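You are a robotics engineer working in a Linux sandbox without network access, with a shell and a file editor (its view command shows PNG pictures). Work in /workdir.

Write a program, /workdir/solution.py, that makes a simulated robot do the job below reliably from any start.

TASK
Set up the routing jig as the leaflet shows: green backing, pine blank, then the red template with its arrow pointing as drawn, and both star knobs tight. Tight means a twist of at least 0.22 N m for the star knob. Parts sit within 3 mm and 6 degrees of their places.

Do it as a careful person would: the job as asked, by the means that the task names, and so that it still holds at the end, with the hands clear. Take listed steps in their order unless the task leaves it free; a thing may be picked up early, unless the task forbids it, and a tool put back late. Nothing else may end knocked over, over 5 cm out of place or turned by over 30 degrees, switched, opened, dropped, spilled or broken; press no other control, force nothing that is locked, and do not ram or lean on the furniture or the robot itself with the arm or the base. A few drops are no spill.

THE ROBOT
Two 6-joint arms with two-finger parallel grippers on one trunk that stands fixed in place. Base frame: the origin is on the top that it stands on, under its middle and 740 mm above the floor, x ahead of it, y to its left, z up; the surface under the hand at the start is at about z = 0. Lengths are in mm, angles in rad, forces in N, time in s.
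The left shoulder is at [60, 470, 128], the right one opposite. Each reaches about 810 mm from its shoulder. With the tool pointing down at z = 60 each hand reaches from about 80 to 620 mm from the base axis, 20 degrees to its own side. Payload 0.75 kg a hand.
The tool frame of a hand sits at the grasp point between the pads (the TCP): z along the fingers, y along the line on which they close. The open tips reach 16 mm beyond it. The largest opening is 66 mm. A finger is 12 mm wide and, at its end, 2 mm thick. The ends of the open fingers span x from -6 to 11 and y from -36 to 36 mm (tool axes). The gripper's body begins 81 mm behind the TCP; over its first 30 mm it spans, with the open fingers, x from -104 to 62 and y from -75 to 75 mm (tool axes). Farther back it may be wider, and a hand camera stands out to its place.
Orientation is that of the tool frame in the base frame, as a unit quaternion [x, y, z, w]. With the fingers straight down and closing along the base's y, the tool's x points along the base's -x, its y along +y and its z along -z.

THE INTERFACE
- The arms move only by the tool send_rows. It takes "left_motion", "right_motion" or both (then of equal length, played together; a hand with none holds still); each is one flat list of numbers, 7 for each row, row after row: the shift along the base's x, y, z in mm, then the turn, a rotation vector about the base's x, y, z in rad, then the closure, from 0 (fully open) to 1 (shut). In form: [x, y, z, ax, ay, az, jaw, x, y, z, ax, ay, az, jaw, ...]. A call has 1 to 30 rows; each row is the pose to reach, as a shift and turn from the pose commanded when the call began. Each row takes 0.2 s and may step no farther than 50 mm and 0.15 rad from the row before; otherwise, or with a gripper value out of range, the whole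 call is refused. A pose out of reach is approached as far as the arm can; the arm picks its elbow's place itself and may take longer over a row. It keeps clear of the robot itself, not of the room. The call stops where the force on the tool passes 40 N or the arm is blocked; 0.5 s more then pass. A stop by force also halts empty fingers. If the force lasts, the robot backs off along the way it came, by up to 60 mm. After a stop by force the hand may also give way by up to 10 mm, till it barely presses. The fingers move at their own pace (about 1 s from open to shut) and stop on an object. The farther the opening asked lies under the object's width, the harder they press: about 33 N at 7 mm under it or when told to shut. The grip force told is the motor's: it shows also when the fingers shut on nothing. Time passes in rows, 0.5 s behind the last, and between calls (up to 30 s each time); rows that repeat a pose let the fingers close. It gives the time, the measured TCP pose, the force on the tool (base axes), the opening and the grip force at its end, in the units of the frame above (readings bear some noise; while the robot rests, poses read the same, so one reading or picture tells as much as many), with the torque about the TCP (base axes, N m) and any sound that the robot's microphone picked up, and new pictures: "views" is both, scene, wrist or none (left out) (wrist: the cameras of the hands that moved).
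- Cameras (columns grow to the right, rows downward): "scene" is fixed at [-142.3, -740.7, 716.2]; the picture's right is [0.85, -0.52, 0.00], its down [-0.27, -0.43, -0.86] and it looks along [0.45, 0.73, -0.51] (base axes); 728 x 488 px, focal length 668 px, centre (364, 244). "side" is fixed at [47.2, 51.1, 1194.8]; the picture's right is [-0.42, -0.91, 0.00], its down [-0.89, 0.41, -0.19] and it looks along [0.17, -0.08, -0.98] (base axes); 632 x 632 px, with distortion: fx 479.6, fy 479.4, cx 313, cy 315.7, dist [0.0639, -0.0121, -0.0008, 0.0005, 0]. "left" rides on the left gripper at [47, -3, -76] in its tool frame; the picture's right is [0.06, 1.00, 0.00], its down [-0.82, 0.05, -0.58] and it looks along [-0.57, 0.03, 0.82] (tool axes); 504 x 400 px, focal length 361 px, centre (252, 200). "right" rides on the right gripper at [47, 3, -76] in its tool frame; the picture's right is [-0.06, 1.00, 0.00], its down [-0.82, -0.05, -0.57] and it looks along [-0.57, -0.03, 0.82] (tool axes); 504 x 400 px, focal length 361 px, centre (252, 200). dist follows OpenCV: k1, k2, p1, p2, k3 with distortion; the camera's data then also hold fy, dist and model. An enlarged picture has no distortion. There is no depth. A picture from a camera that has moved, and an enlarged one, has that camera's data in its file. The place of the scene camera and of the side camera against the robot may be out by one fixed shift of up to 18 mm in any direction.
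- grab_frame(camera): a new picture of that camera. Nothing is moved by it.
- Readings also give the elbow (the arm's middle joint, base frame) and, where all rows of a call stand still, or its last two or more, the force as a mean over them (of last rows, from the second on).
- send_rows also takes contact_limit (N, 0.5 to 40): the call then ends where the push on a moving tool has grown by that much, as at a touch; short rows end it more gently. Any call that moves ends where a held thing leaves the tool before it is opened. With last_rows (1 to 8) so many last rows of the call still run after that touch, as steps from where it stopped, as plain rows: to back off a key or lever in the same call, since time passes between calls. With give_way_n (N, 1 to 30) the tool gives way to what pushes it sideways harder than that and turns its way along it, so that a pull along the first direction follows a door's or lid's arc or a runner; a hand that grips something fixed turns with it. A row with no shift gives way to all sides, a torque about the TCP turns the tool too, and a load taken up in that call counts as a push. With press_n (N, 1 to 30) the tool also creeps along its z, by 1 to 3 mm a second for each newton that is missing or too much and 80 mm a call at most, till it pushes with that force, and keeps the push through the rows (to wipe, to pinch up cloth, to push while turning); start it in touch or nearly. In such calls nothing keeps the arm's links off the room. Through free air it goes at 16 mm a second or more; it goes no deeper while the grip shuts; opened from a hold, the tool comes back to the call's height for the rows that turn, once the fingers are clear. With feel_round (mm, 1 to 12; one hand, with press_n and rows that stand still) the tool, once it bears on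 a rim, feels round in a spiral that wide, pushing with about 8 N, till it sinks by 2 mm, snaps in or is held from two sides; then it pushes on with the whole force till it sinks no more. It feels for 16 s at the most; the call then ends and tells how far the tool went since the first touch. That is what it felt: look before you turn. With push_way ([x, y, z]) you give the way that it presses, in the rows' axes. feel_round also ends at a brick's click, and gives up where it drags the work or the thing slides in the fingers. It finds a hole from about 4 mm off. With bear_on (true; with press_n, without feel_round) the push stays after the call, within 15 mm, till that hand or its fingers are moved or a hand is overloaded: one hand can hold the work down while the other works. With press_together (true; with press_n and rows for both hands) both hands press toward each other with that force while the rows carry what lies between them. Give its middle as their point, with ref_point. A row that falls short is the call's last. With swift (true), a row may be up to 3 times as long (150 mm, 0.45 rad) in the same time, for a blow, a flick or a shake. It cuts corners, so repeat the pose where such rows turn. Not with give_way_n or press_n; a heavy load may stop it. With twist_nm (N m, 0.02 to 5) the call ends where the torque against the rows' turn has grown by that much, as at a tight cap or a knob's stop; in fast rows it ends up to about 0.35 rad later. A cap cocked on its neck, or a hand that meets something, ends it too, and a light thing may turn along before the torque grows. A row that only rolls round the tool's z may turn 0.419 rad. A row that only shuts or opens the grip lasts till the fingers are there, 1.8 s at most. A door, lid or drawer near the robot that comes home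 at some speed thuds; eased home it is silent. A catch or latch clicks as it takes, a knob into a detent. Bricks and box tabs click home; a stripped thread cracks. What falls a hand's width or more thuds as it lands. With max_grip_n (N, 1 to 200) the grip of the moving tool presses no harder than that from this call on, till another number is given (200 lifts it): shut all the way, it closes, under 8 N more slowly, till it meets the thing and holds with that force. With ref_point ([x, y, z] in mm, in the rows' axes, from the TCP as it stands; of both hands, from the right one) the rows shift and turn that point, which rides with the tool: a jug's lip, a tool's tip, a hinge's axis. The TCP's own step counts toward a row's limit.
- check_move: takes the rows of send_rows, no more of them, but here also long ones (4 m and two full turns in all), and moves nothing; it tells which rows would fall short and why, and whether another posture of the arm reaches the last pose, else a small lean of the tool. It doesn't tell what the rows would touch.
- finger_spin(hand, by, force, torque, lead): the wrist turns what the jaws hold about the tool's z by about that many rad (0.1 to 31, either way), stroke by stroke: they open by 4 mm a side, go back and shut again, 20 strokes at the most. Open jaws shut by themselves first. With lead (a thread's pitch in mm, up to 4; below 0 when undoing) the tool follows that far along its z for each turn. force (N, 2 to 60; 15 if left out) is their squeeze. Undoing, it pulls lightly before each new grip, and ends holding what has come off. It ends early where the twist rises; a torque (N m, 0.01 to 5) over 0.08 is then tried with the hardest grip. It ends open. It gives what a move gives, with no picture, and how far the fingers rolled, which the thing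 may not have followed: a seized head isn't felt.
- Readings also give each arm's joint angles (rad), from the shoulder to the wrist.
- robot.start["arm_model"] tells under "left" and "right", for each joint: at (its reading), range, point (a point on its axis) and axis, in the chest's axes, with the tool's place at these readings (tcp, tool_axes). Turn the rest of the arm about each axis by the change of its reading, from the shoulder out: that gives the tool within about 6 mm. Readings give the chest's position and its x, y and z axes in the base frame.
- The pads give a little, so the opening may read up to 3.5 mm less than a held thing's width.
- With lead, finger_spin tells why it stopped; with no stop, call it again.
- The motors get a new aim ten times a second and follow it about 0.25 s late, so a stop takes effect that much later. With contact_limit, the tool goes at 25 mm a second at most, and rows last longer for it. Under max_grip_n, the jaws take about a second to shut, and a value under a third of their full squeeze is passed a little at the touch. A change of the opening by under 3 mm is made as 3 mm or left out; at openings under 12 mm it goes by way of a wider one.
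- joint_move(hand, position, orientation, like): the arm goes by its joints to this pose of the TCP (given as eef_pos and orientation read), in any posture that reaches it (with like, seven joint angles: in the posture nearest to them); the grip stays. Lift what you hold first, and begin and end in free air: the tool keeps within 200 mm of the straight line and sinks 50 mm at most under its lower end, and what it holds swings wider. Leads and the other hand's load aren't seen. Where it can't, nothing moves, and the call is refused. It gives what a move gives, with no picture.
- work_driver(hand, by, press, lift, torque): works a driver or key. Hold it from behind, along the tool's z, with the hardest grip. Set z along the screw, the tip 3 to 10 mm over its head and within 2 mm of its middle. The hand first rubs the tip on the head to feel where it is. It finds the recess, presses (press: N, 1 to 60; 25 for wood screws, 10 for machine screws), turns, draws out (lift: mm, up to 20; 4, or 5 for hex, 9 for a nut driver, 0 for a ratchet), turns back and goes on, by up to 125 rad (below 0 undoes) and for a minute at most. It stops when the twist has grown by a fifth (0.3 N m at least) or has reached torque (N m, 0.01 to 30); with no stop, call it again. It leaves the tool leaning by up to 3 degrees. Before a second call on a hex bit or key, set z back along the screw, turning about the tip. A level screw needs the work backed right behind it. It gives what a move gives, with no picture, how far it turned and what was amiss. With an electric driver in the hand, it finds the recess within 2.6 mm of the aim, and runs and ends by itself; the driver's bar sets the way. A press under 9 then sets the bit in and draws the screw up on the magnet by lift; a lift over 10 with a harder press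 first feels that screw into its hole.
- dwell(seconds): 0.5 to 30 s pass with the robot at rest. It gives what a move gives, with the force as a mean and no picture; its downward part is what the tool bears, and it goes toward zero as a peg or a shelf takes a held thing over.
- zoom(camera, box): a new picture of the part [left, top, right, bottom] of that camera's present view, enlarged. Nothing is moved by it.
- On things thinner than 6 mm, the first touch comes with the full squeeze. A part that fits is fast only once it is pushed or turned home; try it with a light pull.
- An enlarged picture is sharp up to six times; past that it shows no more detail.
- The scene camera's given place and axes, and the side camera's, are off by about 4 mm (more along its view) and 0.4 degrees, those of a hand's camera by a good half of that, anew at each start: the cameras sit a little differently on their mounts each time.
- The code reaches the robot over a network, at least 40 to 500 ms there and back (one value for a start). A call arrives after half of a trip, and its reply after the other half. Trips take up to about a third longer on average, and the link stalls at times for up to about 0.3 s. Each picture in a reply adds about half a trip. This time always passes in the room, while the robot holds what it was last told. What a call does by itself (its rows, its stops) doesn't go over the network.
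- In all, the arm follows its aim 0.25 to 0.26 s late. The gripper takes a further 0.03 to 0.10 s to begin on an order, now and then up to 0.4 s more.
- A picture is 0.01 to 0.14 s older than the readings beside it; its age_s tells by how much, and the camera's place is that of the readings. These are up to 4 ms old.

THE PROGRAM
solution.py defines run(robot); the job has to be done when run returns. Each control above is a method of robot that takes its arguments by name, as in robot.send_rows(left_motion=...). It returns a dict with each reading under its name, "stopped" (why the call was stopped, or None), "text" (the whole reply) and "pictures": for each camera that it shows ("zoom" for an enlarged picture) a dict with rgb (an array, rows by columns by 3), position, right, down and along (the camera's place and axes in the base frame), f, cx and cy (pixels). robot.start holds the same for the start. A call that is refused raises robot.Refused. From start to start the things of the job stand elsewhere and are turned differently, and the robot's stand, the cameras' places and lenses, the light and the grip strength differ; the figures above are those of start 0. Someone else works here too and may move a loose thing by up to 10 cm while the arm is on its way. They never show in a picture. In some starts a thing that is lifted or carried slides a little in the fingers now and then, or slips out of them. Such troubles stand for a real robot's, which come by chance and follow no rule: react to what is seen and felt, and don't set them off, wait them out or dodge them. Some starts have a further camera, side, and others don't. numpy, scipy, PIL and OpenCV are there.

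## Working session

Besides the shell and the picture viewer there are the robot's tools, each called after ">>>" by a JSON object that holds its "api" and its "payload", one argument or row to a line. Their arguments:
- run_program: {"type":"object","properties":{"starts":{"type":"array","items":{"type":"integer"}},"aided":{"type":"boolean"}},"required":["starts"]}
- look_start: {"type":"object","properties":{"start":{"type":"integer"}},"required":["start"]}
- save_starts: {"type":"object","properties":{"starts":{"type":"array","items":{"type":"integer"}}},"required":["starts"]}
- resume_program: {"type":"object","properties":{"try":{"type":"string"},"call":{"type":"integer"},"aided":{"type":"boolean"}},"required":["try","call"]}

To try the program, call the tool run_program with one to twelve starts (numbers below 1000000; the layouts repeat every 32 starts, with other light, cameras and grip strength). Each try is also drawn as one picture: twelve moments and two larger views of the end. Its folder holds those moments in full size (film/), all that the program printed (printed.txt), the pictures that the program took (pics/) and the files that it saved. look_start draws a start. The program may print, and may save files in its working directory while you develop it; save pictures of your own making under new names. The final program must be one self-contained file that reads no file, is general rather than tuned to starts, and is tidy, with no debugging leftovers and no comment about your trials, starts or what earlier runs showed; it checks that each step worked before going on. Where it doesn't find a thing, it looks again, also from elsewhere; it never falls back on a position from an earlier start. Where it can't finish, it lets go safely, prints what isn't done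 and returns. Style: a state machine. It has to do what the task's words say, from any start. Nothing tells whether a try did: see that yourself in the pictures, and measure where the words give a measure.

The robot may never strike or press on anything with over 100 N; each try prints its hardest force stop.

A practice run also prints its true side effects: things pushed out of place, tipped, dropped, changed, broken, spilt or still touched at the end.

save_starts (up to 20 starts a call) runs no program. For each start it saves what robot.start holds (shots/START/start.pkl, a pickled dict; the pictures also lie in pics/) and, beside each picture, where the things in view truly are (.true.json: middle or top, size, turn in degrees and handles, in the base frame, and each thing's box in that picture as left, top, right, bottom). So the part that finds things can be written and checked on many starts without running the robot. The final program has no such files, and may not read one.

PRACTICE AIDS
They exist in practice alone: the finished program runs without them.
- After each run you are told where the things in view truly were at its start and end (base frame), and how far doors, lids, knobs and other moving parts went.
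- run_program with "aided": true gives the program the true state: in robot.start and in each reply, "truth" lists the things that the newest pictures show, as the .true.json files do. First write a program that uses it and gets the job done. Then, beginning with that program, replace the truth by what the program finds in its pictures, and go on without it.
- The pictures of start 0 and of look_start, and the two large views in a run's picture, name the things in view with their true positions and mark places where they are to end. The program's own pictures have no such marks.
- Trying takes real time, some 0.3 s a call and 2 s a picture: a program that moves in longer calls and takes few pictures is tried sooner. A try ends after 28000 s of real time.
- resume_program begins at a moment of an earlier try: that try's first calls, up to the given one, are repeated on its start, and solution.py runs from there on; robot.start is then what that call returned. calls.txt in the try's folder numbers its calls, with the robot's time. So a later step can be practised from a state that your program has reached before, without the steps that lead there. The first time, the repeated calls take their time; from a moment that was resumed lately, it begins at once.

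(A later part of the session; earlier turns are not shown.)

>>> {"api": "run_program", "payload": {
  "starts": [325,326,327,328,329,330,331,332,333,334,335,336],
  "aided": false
}}

```text
start 325: the program ran to its end; ended at 657 s after 410 calls; force stops 0; side effects: none; picture: runs/041_start325/film.png
truly, at the start (base frame, mm): aluminum fence middle [163.0, 199.0, 18.0], turned 122.0 degrees; fiberboard backing middle [268.0, 523.0, 6.0], turned 12.0 degrees; pine blank middle [303.0, -114.0, 10.0], turned -7.0 degrees; arrow template middle [338.0, 374.0, 16.0], turned -10.0 degrees; stop peg middle [448.0, 256.0, 20.0], turned -95.0 degrees; spacer collar middle [87.0, 93.0, 5.0], turned 24.0 degrees; stop peg middle [197.0, -169.0, 20.0], turned -95.0 degrees; spacer collar middle [225.0, 268.0, 5.0], turned -177.0 degrees; star knob middle [179.0, 326.0, 12.0], turned 88.0 degrees; star knob middle [195.0, 68.0, 12.0], turned 41.0 degrees; thumb nut middle [374.0, -451.0, 149.0], turned -90.0 degrees; lantern roof middle [328.0, -405.0, 165.0], turned -90.0 degrees; amber pane middle [328.0, -451.0, 78.0], turned 0.0 degrees; thumb nut middle [282.0, -359.0, 149.0], turned -90.0 degrees; amber pane middle [282.0, -405.0, 78.0], turned -90.0 degrees; lantern frame middle [328.0, -405.0, 76.0], turned -90.0 degrees
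truly, at the end (base frame, mm): aluminum fence middle [377.0, 195.0, 25.0], turned 90.0 degrees; fiberboard backing middle [338.0, 194.0, 24.0], turned -90.0 degrees; pine blank middle [337.0, 196.0, 39.0], turned -90.0 degrees; arrow template middle [339.0, 195.0, 53.0], turned -90.0 degrees; stop peg middle [303.0, 240.0, 24.0], turned -45.0 degrees; spacer collar middle [338.0, 116.0, 62.0], turned -25.0 degrees; stop peg middle [303.0, 150.0, 24.0], turned -72.0 degrees; spacer collar middle [338.0, 274.0, 62.0], turned -161.0 degrees; star knob middle [338.0, 115.0, 79.0], turned -108.0 degrees; star knob middle [338.0, 275.0, 79.0], turned -166.0 degrees; thumb nut middle [282.0, -359.0, 149.0], turned -90.0 degrees; lantern roof middle [328.0, -405.0, 165.0], turned -90.0 degrees; thumb nut middle [374.0, -451.0, 149.0], turned -90.0 degrees; amber pane middle [282.0, -405.0, 78.0], turned -90.0 degrees; amber pane middle [328.0, -451.0, 78.0], turned 0.0 degrees; lantern frame middle [328.0, -405.0, 76.0], turned -90.0 degrees
The jig is set up.

start 326: the program ran to its end; ended at 763 s after 341 calls; force stops 0; side effects: none; picture: runs/041_start326/film.png
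truly, at the start (base frame, mm): aluminum fence middle [278.0, 23.0, 27.0], turned 2.0 degrees; fiberboard backing middle [385.0, 548.0, 6.0], turned 133.0 degrees; pine blank middle [213.0, -91.0, 10.0], turned -5.0 degrees; arrow template middle [348.0, 428.0, 16.0], turned 0.0 degrees; stop peg middle [191.0, 191.0, 20.0], turned -17.0 degrees; spacer collar middle [183.0, 176.0, 5.0], turned -109.0 degrees; stop peg middle [409.0, 395.0, 20.0], turned -160.0 degrees; spacer collar middle [109.0, 138.0, 5.0], turned 29.0 degrees; star knob middle [245.0, 359.0, 12.0], turned 66.0 degrees; star knob middle [124.0, 339.0, 12.0], turned -17.0 degrees; thumb nut middle [374.0, -401.0, 149.0], turned -90.0 degrees; lantern roof middle [328.0, -355.0, 165.0], turned -90.0 degrees; amber pane middle [328.0, -401.0, 78.0], turned 0.0 degrees; amber pane middle [282.0, -355.0, 78.0], turned -90.0 degrees; lantern frame middle [328.0, -355.0, 76.0], turned -90.0 degrees; lantern leaflet middle [592.0, -505.0, 133.0], turned -90.0 degrees
truly, at the end (base frame, mm): aluminum fence middle [377.0, 245.0, 25.0], turned -90.0 degrees; fiberboard backing middle [337.0, 244.0, 24.0], turned 90.0 degrees; pine blank middle [337.0, 245.0, 39.0], turned -90.0 degrees; arrow template middle [338.0, 245.0, 53.0], turned -90.0 degrees; stop peg middle [303.0, 290.0, 24.0], turned -45.0 degrees; spacer collar middle [338.0, 324.0, 62.0], turned -53.0 degrees; stop peg middle [303.0, 200.0, 24.0], turned 93.0 degrees; spacer collar middle [337.0, 165.0, 62.0], turned -22.0 degrees; star knob middle [338.0, 325.0, 79.0], turned 144.0 degrees; star knob middle [338.0, 166.0, 79.0], turned 132.0 degrees; lantern roof middle [328.0, -355.0, 165.0], turned -90.0 degrees; thumb nut middle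 [282.0, -309.0, 149.0], turned -90.0 degrees; thumb nut middle [374.0, -401.0, 149.0], turned -90.0 degrees; amber pane middle [282.0, -355.0, 78.0], turned -90.0 degrees; amber pane middle [328.0, -401.0, 78.0], turned 0.0 degrees; lantern frame middle [328.0, -355.0, 76.0], turned -90.0 degrees
Stopped: stopped in row 4 (right hand): the held thing left the tool; the commanded pose is now the measured one
The jig is set up.

start 327: the program ran to its end; ended at 936 s after 453 calls; force stops 0; side effects: none; picture: runs/041_start327/film.png
truly, at the start (base frame, mm): aluminum fence middle [195.0, 154.0, 21.0], turned -19.0 degrees; fiberboard backing middle [302.0, 496.0, 6.0], turned 163.0 degrees; pine blank middle [364.0, -133.0, 10.0], turned 1.0 degrees; arrow template middle [309.0, 391.0, 16.0], turned -2.0 degrees; stop peg middle [148.0, -46.0, 20.0], turned 113.0 degrees; spacer collar middle [97.0, 1.0, 5.0], turned 172.0 degrees; stop peg middle [444.0, 267.0, 6.0], turned 89.0 degrees; spacer collar middle [118.0, 159.0, 5.0], turned 120.0 degrees; star knob middle [200.0, 2.0, 12.0], turned 164.0 degrees; star knob middle [439.0, 84.0, 12.0], turned -95.0 degrees; peg holder middle [348.0, -10.0, 10.0], turned -90.0 degrees; template rest middle [309.0, 391.0, 6.0], turned -2.0 degrees; cracked pane middle [358.0, -233.0, 67.0], turned 0.0 degrees; routing jig leaflet middle [592.0, 160.0, 133.0], turned -90.0 degrees; pane stand middle [358.0, -230.0, 15.0], turned 0.0 degrees; thumb nut middle [282.0, -359.0, 149.0], turned -90.0 degrees
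truly, at the end (base frame, mm): aluminum fence middle [376.0, 195.0, 25.0], turned -90.0 degrees; fiberboard backing middle [338.0, 194.0, 24.0], turned 90.0 degrees; pine blank middle [337.0, 196.0, 39.0], turned -90.0 degrees; arrow template middle [338.0, 195.0, 53.0], turned -90.0 degrees; stop peg middle [303.0, 240.0, 24.0], turned 26.0 degrees; spacer collar middle [338.0, 274.0, 62.0], turned 81.0 degrees; stop peg middle [303.0, 150.0, 24.0], turned 89.0 degrees; spacer collar middle [338.0, 116.0, 62.0], turned 109.0 degrees; star knob middle [338.0, 275.0, 79.0], turned -37.0 degrees; star knob middle [338.0, 116.0, 79.0], turned 141.0 degrees; thumb nut middle [282.0, -359.0, 149.0], turned -90.0 degrees; lantern roof middle [328.0, -405.0, 165.0], turned -90.0 degrees; thumb nut middle [374.0, -451.0, 149.0], turned -90.0 degrees; amber pane middle [282.0, -405.0, 78.0], turned -90.0 degrees; lantern frame middle [328.0, -405.0, 76.0], turned -90.0 degrees; cracked pane middle [358.0, -233.0, 67.0], turned 0.0 degrees
Stopped: out of reach
Stopped: stopped in row 1 (left hand): the held thing left the tool; the commanded pose is now the measured one
Stopped: stopped in row 26 (left hand): the held thing left the tool; the commanded pose is now the measured one
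Stopped: stopped in row 9 (left hand): the held thing left the tool; the commanded pose is now the measured one
The jig is set up.

start 328: the program ran to its end; ended at 833 s after 386 calls; force stops 0; side effects: none; picture: runs/041_start328/film.png
truly, at the start (base frame, mm): aluminum fence middle [428.0, 36.0, 27.0], turned 4.0 degrees; fiberboard backing middle [351.0, 562.0, 6.0], turned -9.0 degrees; pine blank middle [462.0, -74.0, 10.0], turned -15.0 degrees; arrow template middle [263.0, 406.0, 16.0], turned 26.0 degrees; stop peg middle [527.0, 276.0, 20.0], turned 122.0 degrees; spacer collar middle [497.0, 236.0, 5.0], turned -6.0 degrees; stop peg middle [217.0, -63.0, 20.0], turned -90.0 degrees; spacer collar middle [299.0, -17.0, 5.0], turned -138.0 degrees; star knob middle [136.0, 220.0, 12.0], turned 95.0 degrees; star knob middle [498.0, 327.0, 12.0], turned 7.0 degrees; cracked pane middle [408.0, -183.0, 67.0], turned 0.0 degrees; peg holder middle [426.0, 59.0, 10.0], turned -86.0 degrees; pane stand middle [408.0, -180.0, 15.0], turned 0.0 degrees; amber pane middle [378.0, -309.0, 78.0], turned -180.0 degrees; lantern roof middle [378.0, -355.0, 165.0], turned -90.0 degrees; amber pane middle [332.0, -355.0, 78.0], turned -90.0 degrees
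truly, at the end (base frame, mm): aluminum fence middle [427.0, 245.0, 25.0], turned -90.0 degrees; fiberboard backing middle [387.0, 245.0, 24.0], turned -90.0 degrees; pine blank middle [388.0, 244.0, 39.0], turned 90.0 degrees; arrow template middle [388.0, 245.0, 53.0], turned -90.0 degrees; stop peg middle [353.0, 200.0, 24.0], turned -131.0 degrees; spacer collar middle [388.0, 166.0, 62.0], turned 35.0 degrees; stop peg middle [353.0, 290.0, 24.0], turned 0.0 degrees; spacer collar middle [388.0, 325.0, 62.0], turned -85.0 degrees; star knob middle [388.0, 325.0, 79.0], turned -78.0 degrees; star knob middle [388.0, 166.0, 79.0], turned 151.0 degrees; thumb nut middle [332.0, -309.0, 149.0], turned -90.0 degrees; lantern roof middle [378.0, -355.0, 165.0], turned -90.0 degrees; thumb nut middle [424.0, -401.0, 149.0], turned -90.0 degrees; amber pane middle [332.0, -355.0, 78.0], turned -90.0 degrees; amber pane middle [378.0, -309.0, 78.0], turned -180.0 degrees; lantern frame middle [378.0, -355.0, 76.0], turned -90.0 degrees
Stopped: stopped in row 3 (left hand): the held thing left the tool; the commanded pose is now the measured one
Stopped: stopped in row 4 (right hand): the held thing left the tool; the commanded pose is now the measured one
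The jig is set up.

start 329: the program ran to its end; ended at 713 s after 385 calls; force stops 0; side effects: none; picture: runs/041_start329/film.png
truly, at the start (base frame, mm): aluminum fence middle [187.0, 279.0, 18.0], turned -113.0 degrees; fiberboard backing middle [409.0, 490.0, 6.0], turned 142.0 degrees; pine blank middle [265.0, -117.0, 10.0], turned 6.0 degrees; arrow template middle [398.0, 378.0, 16.0], turned 0.0 degrees; stop peg middle [556.0, -68.0, 20.0], turned -77.0 degrees; spacer collar middle [229.0, 152.0, 5.0], turned 63.0 degrees; stop peg middle [205.0, 102.0, 20.0], turned -170.0 degrees; spacer collar middle [252.0, 307.0, 5.0], turned -150.0 degrees; star knob middle [127.0, 44.0, 12.0], turned -110.0 degrees; star knob middle [296.0, 81.0, 12.0], turned 82.0 degrees; template rest middle [398.0, 378.0, 6.0], turned 0.0 degrees; peg holder middle [398.0, -10.0, 10.0], turned -90.0 degrees; cracked pane middle [408.0, -233.0, 67.0], turned 0.0 degrees; routing jig leaflet middle [627.0, 191.0, 133.0], turned -92.0 degrees; thumb nut middle [332.0, -359.0, 149.0], turned -90.0 degrees; pane stand middle [408.0, -230.0, 15.0], turned 0.0 degrees
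truly, at the end (base frame, mm): aluminum fence middle [427.0, 195.0, 25.0], turned 90.0 degrees; fiberboard backing middle [388.0, 197.0, 24.0], turned 90.0 degrees; pine blank middle [387.0, 197.0, 39.0], turned 90.0 degrees; arrow template middle [388.0, 195.0, 53.0], turned -90.0 degrees; stop peg middle [353.0, 150.0, 24.0], turned -179.0 degrees; spacer collar middle [388.0, 275.0, 62.0], turned 85.0 degrees; stop peg middle [353.0, 240.0, 24.0], turned -91.0 degrees; spacer collar middle [388.0, 116.0, 62.0], turned -157.0 degrees; star knob middle [388.0, 116.0, 79.0], turned -35.0 degrees; star knob middle [388.0, 275.0, 79.0], turned 150.0 degrees; thumb nut middle [332.0, -359.0, 149.0], turned -90.0 degrees; lantern roof middle [378.0, -405.0, 165.0], turned -90.0 degrees; thumb nut middle [424.0, -451.0, 149.0], turned -90.0 degrees; amber pane middle [332.0, -405.0, 78.0], turned -90.0 degrees; amber pane middle [378.0, -359.0, 78.0], turned -180.0 degrees; lantern frame middle [378.0, -405.0, 76.0], turned -90.0 degrees
The jig is set up.

start 330: the program ran to its end; ended at 763 s after 363 calls; force stops 0; side effects: none; picture: runs/041_start330/film.png
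truly, at the start (base frame, mm): aluminum fence middle [411.0, 240.0, 25.0], turned 170.0 degrees; fiberboard backing middle [406.0, 588.0, 6.0], turned -161.0 degrees; pine blank middle [444.0, -31.0, 10.0], turned 19.0 degrees; arrow template middle [408.0, 475.0, 16.0], turned -5.0 degrees; stop peg middle [173.0, 37.0, 20.0], turned 106.0 degrees; spacer collar middle [254.0, 278.0, 5.0], turned 160.0 degrees; stop peg middle [218.0, 361.0, 20.0], turned -102.0 degrees; spacer collar middle [174.0, 236.0, 5.0], turned 109.0 degrees; star knob middle [200.0, 419.0, 12.0], turned -153.0 degrees; star knob middle [255.0, 120.0, 12.0], turned -8.0 degrees; thumb nut middle [424.0, -351.0, 149.0], turned -90.0 degrees; amber pane middle [378.0, -351.0, 78.0], turned 0.0 degrees; lantern roof middle [378.0, -305.0, 165.0], turned -90.0 degrees; scrap tray middle [408.0, -540.0, 13.0], turned -90.0 degrees; amber pane middle [332.0, -305.0, 78.0], turned -90.0 degrees; thumb nut middle [332.0, -259.0, 149.0], turned -90.0 degrees
truly, at the end (base frame, mm): aluminum fence middle [427.0, 295.0, 25.0], turned 90.0 degrees; fiberboard backing middle [388.0, 294.0, 24.0], turned 91.0 degrees; pine blank middle [387.0, 295.0, 39.0], turned 90.0 degrees; arrow template middle [388.0, 294.0, 53.0], turned -90.0 degrees; stop peg middle [353.0, 250.0, 24.0], turned 121.0 degrees; spacer collar middle [389.0, 374.0, 62.0], turned -171.0 degrees; stop peg middle [353.0, 340.0, 24.0], turned -57.0 degrees; spacer collar middle [388.0, 215.0, 62.0], turned 137.0 degrees; star knob middle [388.0, 216.0, 79.0], turned -34.0 degrees; star knob middle [388.0, 375.0, 79.0], turned 152.0 degrees; lantern roof middle [378.0, -305.0, 165.0], turned -90.0 degrees; thumb nut middle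 [332.0, -259.0, 149.0], turned -90.0 degrees; thumb nut middle [424.0, -351.0, 149.0], turned -90.0 degrees; amber pane middle [332.0, -305.0, 78.0], turned -90.0 degrees; amber pane middle [378.0, -259.0, 78.0], turned -180.0 degrees; lantern frame middle [378.0, -305.0, 76.0], turned -90.0 degrees
The jig is set up.

start 331: the program ran to its end; ended at 730 s after 385 calls; force stops 0; side effects: none; picture: runs/041_start331/film.png
truly, at the start (base frame, mm): aluminum fence middle [165.0, 94.0, 18.0], turned 9.0 degrees; fiberboard backing middle [538.0, 489.0, 6.0], turned 126.0 degrees; pine blank middle [432.0, -98.0, 10.0], turned 5.0 degrees; arrow template middle [348.0, 418.0, 16.0], turned 8.0 degrees; stop peg middle [249.0, 210.0, 20.0], turned -104.0 degrees; spacer collar middle [98.0, 268.0, 5.0], turned -177.0 degrees; stop peg middle [311.0, 279.0, 20.0], turned -16.0 degrees; spacer collar middle [287.0, -79.0, 5.0], turned 1.0 degrees; star knob middle [219.0, 268.0, 12.0], turned -168.0 degrees; star knob middle [159.0, 153.0, 12.0], turned -83.0 degrees; thumb nut middle [424.0, -401.0, 149.0], turned -90.0 degrees; lantern roof middle [378.0, -355.0, 165.0], turned -90.0 degrees; amber pane middle [378.0, -401.0, 78.0], turned 0.0 degrees; thumb nut middle [332.0, -309.0, 149.0], turned -90.0 degrees; amber pane middle [332.0, -355.0, 78.0], turned -90.0 degrees; amber pane middle [378.0, -309.0, 78.0], turned -180.0 degrees
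truly, at the end (base frame, mm): aluminum fence middle [427.0, 245.0, 25.0], turned -90.0 degrees; fiberboard backing middle [387.0, 245.0, 24.0], turned 90.0 degrees; pine blank middle [389.0, 245.0, 39.0], turned 90.0 degrees; arrow template middle [389.0, 245.0, 53.0], turned -90.0 degrees; stop peg middle [353.0, 290.0, 24.0], turned -30.0 degrees; spacer collar middle [388.0, 166.0, 62.0], turned 167.0 degrees; stop peg middle [353.0, 200.0, 24.0], turned -30.0 degrees; spacer collar middle [389.0, 325.0, 62.0], turned 35.0 degrees; star knob middle [388.0, 325.0, 79.0], turned -23.0 degrees; star knob middle [388.0, 166.0, 79.0], turned 93.0 degrees; thumb nut middle [332.0, -309.0, 149.0], turned -90.0 degrees; lantern roof middle [378.0, -355.0, 165.0], turned -90.0 degrees; thumb nut middle [424.0, -401.0, 149.0], turned -90.0 degrees; amber pane middle [332.0, -355.0, 78.0], turned -90.0 degrees; amber pane middle [378.0, -401.0, 78.0], turned 0.0 degrees; amber pane middle [378.0, -309.0, 78.0], turned -180.0 degrees
Stopped: stopped in row 5 (left hand): the held thing left the tool; the commanded pose is now the measured one
The jig is set up.

start 332: the program ran to its end; ended at 792 s after 423 calls; force stops 0; side effects: none; picture: runs/041_start332/film.png
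truly, at the start (base frame, mm): aluminum fence middle [93.0, 30.0, 18.0], turned -102.0 degrees; fiberboard backing middle [356.0, 506.0, 6.0], turned 178.0 degrees; pine blank middle [347.0, -104.0, 10.0], turned 2.0 degrees; arrow template middle [327.0, 407.0, 16.0], turned 5.0 degrees; stop peg middle [169.0, 185.0, 20.0], turned 87.0 degrees; spacer collar middle [198.0, 346.0, 5.0], turned 160.0 degrees; stop peg middle [353.0, 330.0, 20.0], turned -9.0 degrees; spacer collar middle [189.0, 149.0, 5.0], turned -28.0 degrees; star knob middle [447.0, 216.0, 12.0], turned -97.0 degrees; star knob middle [190.0, 291.0, 12.0], turned 152.0 degrees; thumb nut middle [374.0, -451.0, 149.0], turned -90.0 degrees; lantern roof middle [328.0, -405.0, 165.0], turned -90.0 degrees; amber pane middle [328.0, -451.0, 78.0], turned 0.0 degrees; thumb nut middle [282.0, -359.0, 149.0], turned -90.0 degrees; amber pane middle [328.0, -359.0, 78.0], turned -180.0 degrees; amber pane middle [282.0, -405.0, 78.0], turned -90.0 degrees
truly, at the end (base frame, mm): aluminum fence middle [377.0, 195.0, 25.0], turned -90.0 degrees; fiberboard backing middle [338.0, 195.0, 24.0], turned 90.0 degrees; pine blank middle [338.0, 194.0, 39.0], turned 90.0 degrees; arrow template middle [338.0, 195.0, 53.0], turned -90.0 degrees; stop peg middle [303.0, 240.0, 24.0], turned 74.0 degrees; spacer collar middle [338.0, 116.0, 62.0], turned 113.0 degrees; stop peg middle [303.0, 150.0, 24.0], turned -45.0 degrees; spacer collar middle [337.0, 275.0, 62.0], turned 18.0 degrees; star knob middle [338.0, 275.0, 79.0], turned 136.0 degrees; star knob middle [338.0, 116.0, 79.0], turned -44.0 degrees; thumb nut middle [282.0, -359.0, 149.0], turned -90.0 degrees; lantern roof middle [328.0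, -405.0, 165.0], turned -90.0 degrees; thumb nut middle [374.0, -451.0, 149.0], turned -90.0 degrees; amber pane middle [282.0, -405.0, 78.0], turned -90.0 degrees; amber pane middle [328.0, -359.0, 78.0], turned -180.0 degrees; amber pane middle [328.0, -451.0, 78.0], turned 0.0 degrees
Stopped: something blocks the hand
Stopped: stopped in row 4 (left hand): the held thing left the tool; the commanded pose is now the measured one
The jig is set up.

start 333: the program ran to its end; ended at 705 s after 374 calls; force stops 0; side effects: none; picture: runs/041_start333/film.png
truly, at the start (base frame, mm): aluminum fence middle [473.0, -21.0, 18.0], turned -90.0 degrees; fiberboard backing middle [377.0, 502.0, 6.0], turned 1.0 degrees; pine blank middle [221.0, -112.0, 10.0], turned 0.0 degrees; arrow template middle [290.0, 403.0, 16.0], turned -1.0 degrees; stop peg middle [336.0, -92.0, 20.0], turned 77.0 degrees; spacer collar middle [419.0, 363.0, 5.0], turned 101.0 degrees; stop peg middle [443.0, 132.0, 20.0], turned -104.0 degrees; spacer collar middle [241.0, 158.0, 5.0], turned -148.0 degrees; star knob middle [189.0, 116.0, 12.0], turned -91.0 degrees; star knob middle [178.0, 204.0, 12.0], turned 73.0 degrees; cracked pane middle [358.0, -233.0, 67.0], turned 0.0 degrees; peg holder middle [348.0, -10.0, 10.0], turned -90.0 degrees; pane stand middle [358.0, -230.0, 15.0], turned 0.0 degrees; amber pane middle [328.0, -359.0, 78.0], turned -180.0 degrees; template rest middle [290.0, 403.0, 6.0], turned -1.0 degrees; lantern roof middle [328.0, -405.0, 165.0], turned -90.0 degrees
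truly, at the end (base frame, mm): aluminum fence middle [377.0, 195.0, 25.0], turned -90.0 degrees; fiberboard backing middle [338.0, 196.0, 24.0], turned -89.0 degrees; pine blank middle [338.0, 194.0, 39.0], turned -90.0 degrees; arrow template middle [338.0, 196.0, 53.0], turned -90.0 degrees; stop peg middle [303.0, 150.0, 24.0], turned -92.0 degrees; spacer collar middle [338.0, 275.0, 62.0], turned 111.0 degrees; stop peg middle [303.0, 240.0, 24.0], turned -134.0 degrees; spacer collar middle [338.0, 116.0, 62.0], turned -173.0 degrees; star knob middle [338.0, 275.0, 79.0], turned 76.0 degrees; star knob middle [338.0, 115.0, 79.0], turned -166.0 degrees; thumb nut middle [282.0, -359.0, 149.0], turned -90.0 degrees; lantern roof middle [328.0, -405.0, 165.0], turned -90.0 degrees; thumb nut middle [374.0, -451.0, 149.0], turned -90.0 degrees; amber pane middle [282.0, -405.0, 78.0], turned -90.0 degrees; amber pane middle [328.0, -359.0, 78.0], turned -180.0 degrees; lantern frame middle [328.0, -405.0, 76.0], turned -90.0 degrees
The jig is set up.

start 334: the program ran to its end; ended at 1056 s after 643 calls; force stops 0; side effects: none; picture: runs/041_start334/film.png
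truly, at the start (base frame, mm): aluminum fence middle [192.0, -29.0, 10.0], turned 89.0 degrees; fiberboard backing middle [442.0, 242.0, 6.0], turned -86.0 degrees; pine blank middle [356.0, -138.0, 10.0], turned 5.0 degrees; arrow template middle [370.0, 410.0, 16.0], turned -1.0 degrees; stop peg middle [462.0, 24.0, 20.0], turned -109.0 degrees; spacer collar middle [446.0, 25.0, 5.0], turned -175.0 degrees; stop peg middle [248.0, -103.0, 6.0], turned 16.0 degrees; spacer collar middle [229.0, 384.0, 5.0], turned -167.0 degrees; star knob middle [211.0, 190.0, 12.0], turned 177.0 degrees; star knob middle [178.0, 272.0, 12.0], turned 109.0 degrees; cracked pane middle [358.0, -233.0, 67.0], turned 0.0 degrees; pane stand middle [358.0, -230.0, 15.0], turned 0.0 degrees; peg holder middle [307.0, -22.0, 10.0], turned -91.0 degrees; amber pane middle [328.0, -359.0, 78.0], turned -180.0 degrees; lantern roof middle [328.0, -405.0, 165.0], turned -90.0 degrees; routing jig leaflet middle [593.0, 176.0, 133.0], turned -89.0 degrees
truly, at the end (base frame, mm): aluminum fence middle [377.0, 195.0, 25.0], turned -90.0 degrees; fiberboard backing middle [338.0, 194.0, 24.0], turned -90.0 degrees; pine blank middle [338.0, 193.0, 39.0], turned -90.0 degrees; arrow template middle [338.0, 194.0, 53.0], turned -90.0 degrees; stop peg middle [303.0, 240.0, 24.0], turned -1.0 degrees; spacer collar middle [338.0, 274.0, 62.0], turned -60.0 degrees; stop peg middle [303.0, 150.0, 24.0], turned 74.0 degrees; spacer collar middle [338.0, 116.0, 62.0], turned 162.0 degrees; star knob middle [338.0, 275.0, 79.0], turned -43.0 degrees; star knob middle [338.0, 116.0, 79.0], turned -99.0 degrees; thumb nut middle [282.0, -359.0, 149.0], turned -90.0 degrees; lantern roof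 middle [328.0, -405.0, 165.0], turned -90.0 degrees; thumb nut middle [374.0, -451.0, 149.0], turned -90.0 degrees; amber pane middle [328.0, -359.0, 78.0], turned -180.0 degrees; lantern frame middle [328.0, -405.0, 76.0], turned -90.0 degrees; cracked pane middle [358.0, -233.0, 67.0], turned 0.0 degrees
Stopped: stopped in row 6 (left hand): the held thing left the tool; the commanded pose is now the measured one
The jig is set up.

start 335: the program ran to its end; ended at 701 s after 328 calls; force stops 0; side effects: none; picture: runs/041_start335/film.png
truly, at the start (base frame, mm): aluminum fence middle [417.0, 15.0, 27.0], turned -1.0 degrees; fiberboard backing middle [396.0, 513.0, 6.0], turned -5.0 degrees; pine blank middle [342.0, -103.0, 10.0], turned -3.0 degrees; arrow template middle [284.0, 428.0, 16.0], turned 2.0 degrees; stop peg middle [257.0, 87.0, 20.0], turned 15.0 degrees; spacer collar middle [438.0, 600.0, 5.0], turned -108.0 degrees; stop peg middle [506.0, 272.0, 20.0], turned -129.0 degrees; spacer collar middle [448.0, 413.0, 5.0], turned -9.0 degrees; star knob middle [205.0, 131.0, 12.0], turned 65.0 degrees; star knob middle [204.0, 236.0, 12.0], turned 114.0 degrees; cracked pane middle [408.0, -183.0, 67.0], turned 0.0 degrees; peg holder middle [418.0, 38.0, 10.0], turned -91.0 degrees; pane stand middle [408.0, -180.0, 15.0], turned 0.0 degrees; thumb nut middle [332.0, -309.0, 149.0], turned -90.0 degrees; routing jig leaflet middle [651.0, 272.0, 133.0], turned -89.0 degrees; template rest middle [284.0, 428.0, 6.0], turned 2.0 degrees
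truly, at the end (base frame, mm): aluminum fence middle [427.0, 245.0, 25.0], turned 90.0 degrees; fiberboard backing middle [388.0, 246.0, 24.0], turned -91.0 degrees; pine blank middle [388.0, 246.0, 39.0], turned -90.0 degrees; arrow template middle [388.0, 245.0, 53.0], turned -90.0 degrees; stop peg middle [353.0, 290.0, 24.0], turned 89.0 degrees; spacer collar middle [388.0, 166.0, 62.0], turned -68.0 degrees; stop peg middle [353.0, 200.0, 24.0], turned -117.0 degrees; spacer collar middle [388.0, 324.0, 62.0], turned -38.0 degrees; star knob middle [388.0, 325.0, 79.0], turned -140.0 degrees; star knob middle [388.0, 165.0, 79.0], turned -92.0 degrees; thumb nut middle [332.0, -309.0, 149.0], turned -90.0 degrees; lantern roof middle [378.0, -355.0, 165.0], turned -90.0 degrees; thumb nut middle [424.0, -401.0, 149.0], turned -90.0 degrees; amber pane middle [332.0, -355.0, 78.0], turned -90.0 degrees; amber pane middle [378.0, -309.0, 78.0], turned -180.0 degrees; lantern frame middle [378.0, -355.0, 76.0], turned -90.0 degrees
The jig is set up.

start 336: the program ran to its end; ended at 666 s after 371 calls; force stops 0; side effects: none; picture: runs/041_start336/film.png
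truly, at the start (base frame, mm): aluminum fence middle [421.0, 6.0, 27.0], turned -8.0 degrees; fiberboard backing middle [222.0, 523.0, 6.0], turned 68.0 degrees; pine blank middle [248.0, -104.0, 10.0], turned -11.0 degrees; arrow template middle [397.0, 419.0, 16.0], turned -5.0 degrees; stop peg middle [267.0, 143.0, 20.0], turned -76.0 degrees; spacer collar middle [428.0, 602.0, 5.0], turned -22.0 degrees; stop peg middle [365.0, -97.0, 20.0], turned -61.0 degrees; spacer collar middle [153.0, 95.0, 5.0], turned -163.0 degrees; star knob middle [256.0, 361.0, 12.0], turned -180.0 degrees; star knob middle [249.0, 296.0, 12.0], turned 10.0 degrees; cracked pane middle [408.0, -183.0, 67.0], turned 0.0 degrees; peg holder middle [424.0, 29.0, 10.0], turned -98.0 degrees; pane stand middle [408.0, -180.0, 15.0], turned 0.0 degrees; amber pane middle [378.0, -309.0, 78.0], turned -180.0 degrees; lantern roof middle [378.0, -355.0, 165.0], turned -90.0 degrees; lantern frame middle [378.0, -355.0, 76.0], turned -90.0 degrees
truly, at the end (base frame, mm): aluminum fence middle [427.0, 245.0, 25.0], turned -90.0 degrees; fiberboard backing middle [388.0, 246.0, 24.0], turned 90.0 degrees; pine blank middle [387.0, 244.0, 39.0], turned 90.0 degrees; arrow template middle [388.0, 245.0, 53.0], turned -90.0 degrees; stop peg middle [353.0, 290.0, 24.0], turned -1.0 degrees; spacer collar middle [388.0, 166.0, 62.0], turned 22.0 degrees; stop peg middle [353.0, 200.0, 24.0], turned 122.0 degrees; spacer collar middle [388.0, 324.0, 62.0], turned -142.0 degrees; star knob middle [388.0, 166.0, 79.0], turned -34.0 degrees; star knob middle [388.0, 325.0, 79.0], turned 158.0 degrees; thumb nut middle [332.0, -309.0, 149.0], turned -90.0 degrees; lantern roof middle [378.0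, -355.0, 165.0], turned -90.0 degrees; thumb nut middle [424.0, -401.0, 149.0], turned -90.0 degrees; amber pane middle [332.0, -355.0, 78.0], turned -90.0 degrees; amber pane middle [378.0, -309.0, 78.0], turned -180.0 degrees; lantern frame middle [378.0, -355.0, 76.0], turned -90.0 degrees
The jig is set up.
```

```bash
cd /workdir; ls runs/041_start327 runs/041_start327/film; tail -12 runs/041_start327/calls.txt | cut -c1-260; cmp solution.py runs/041_start327/solution.py && echo same
```

```text
runs/041_start327:
calls.txt
film
film.png
pics
printed.txt
solution.py

runs/041_start327/film:
00_0s.png
01_27s.png
02_78s.png
03_134s.png
04_169s.png
05_226s.png
06_315s.png
07_391s.png
08_487s.png
09_602s.png
10_831s.png
11_936s.png
442 913.0 s send_rows
443 916.9 s send_rows
444 920.8 s send_rows
445 922.8 s send_rows
446 924.2 s send_rows
447 925.5 s send_rows
448 926.9 s send_rows
449 928.2 s send_rows
450 930.3 s send_rows
451 931.7 s send_rows
452 932.0 s grab_frame
453 935.8 s send_rows
same
```

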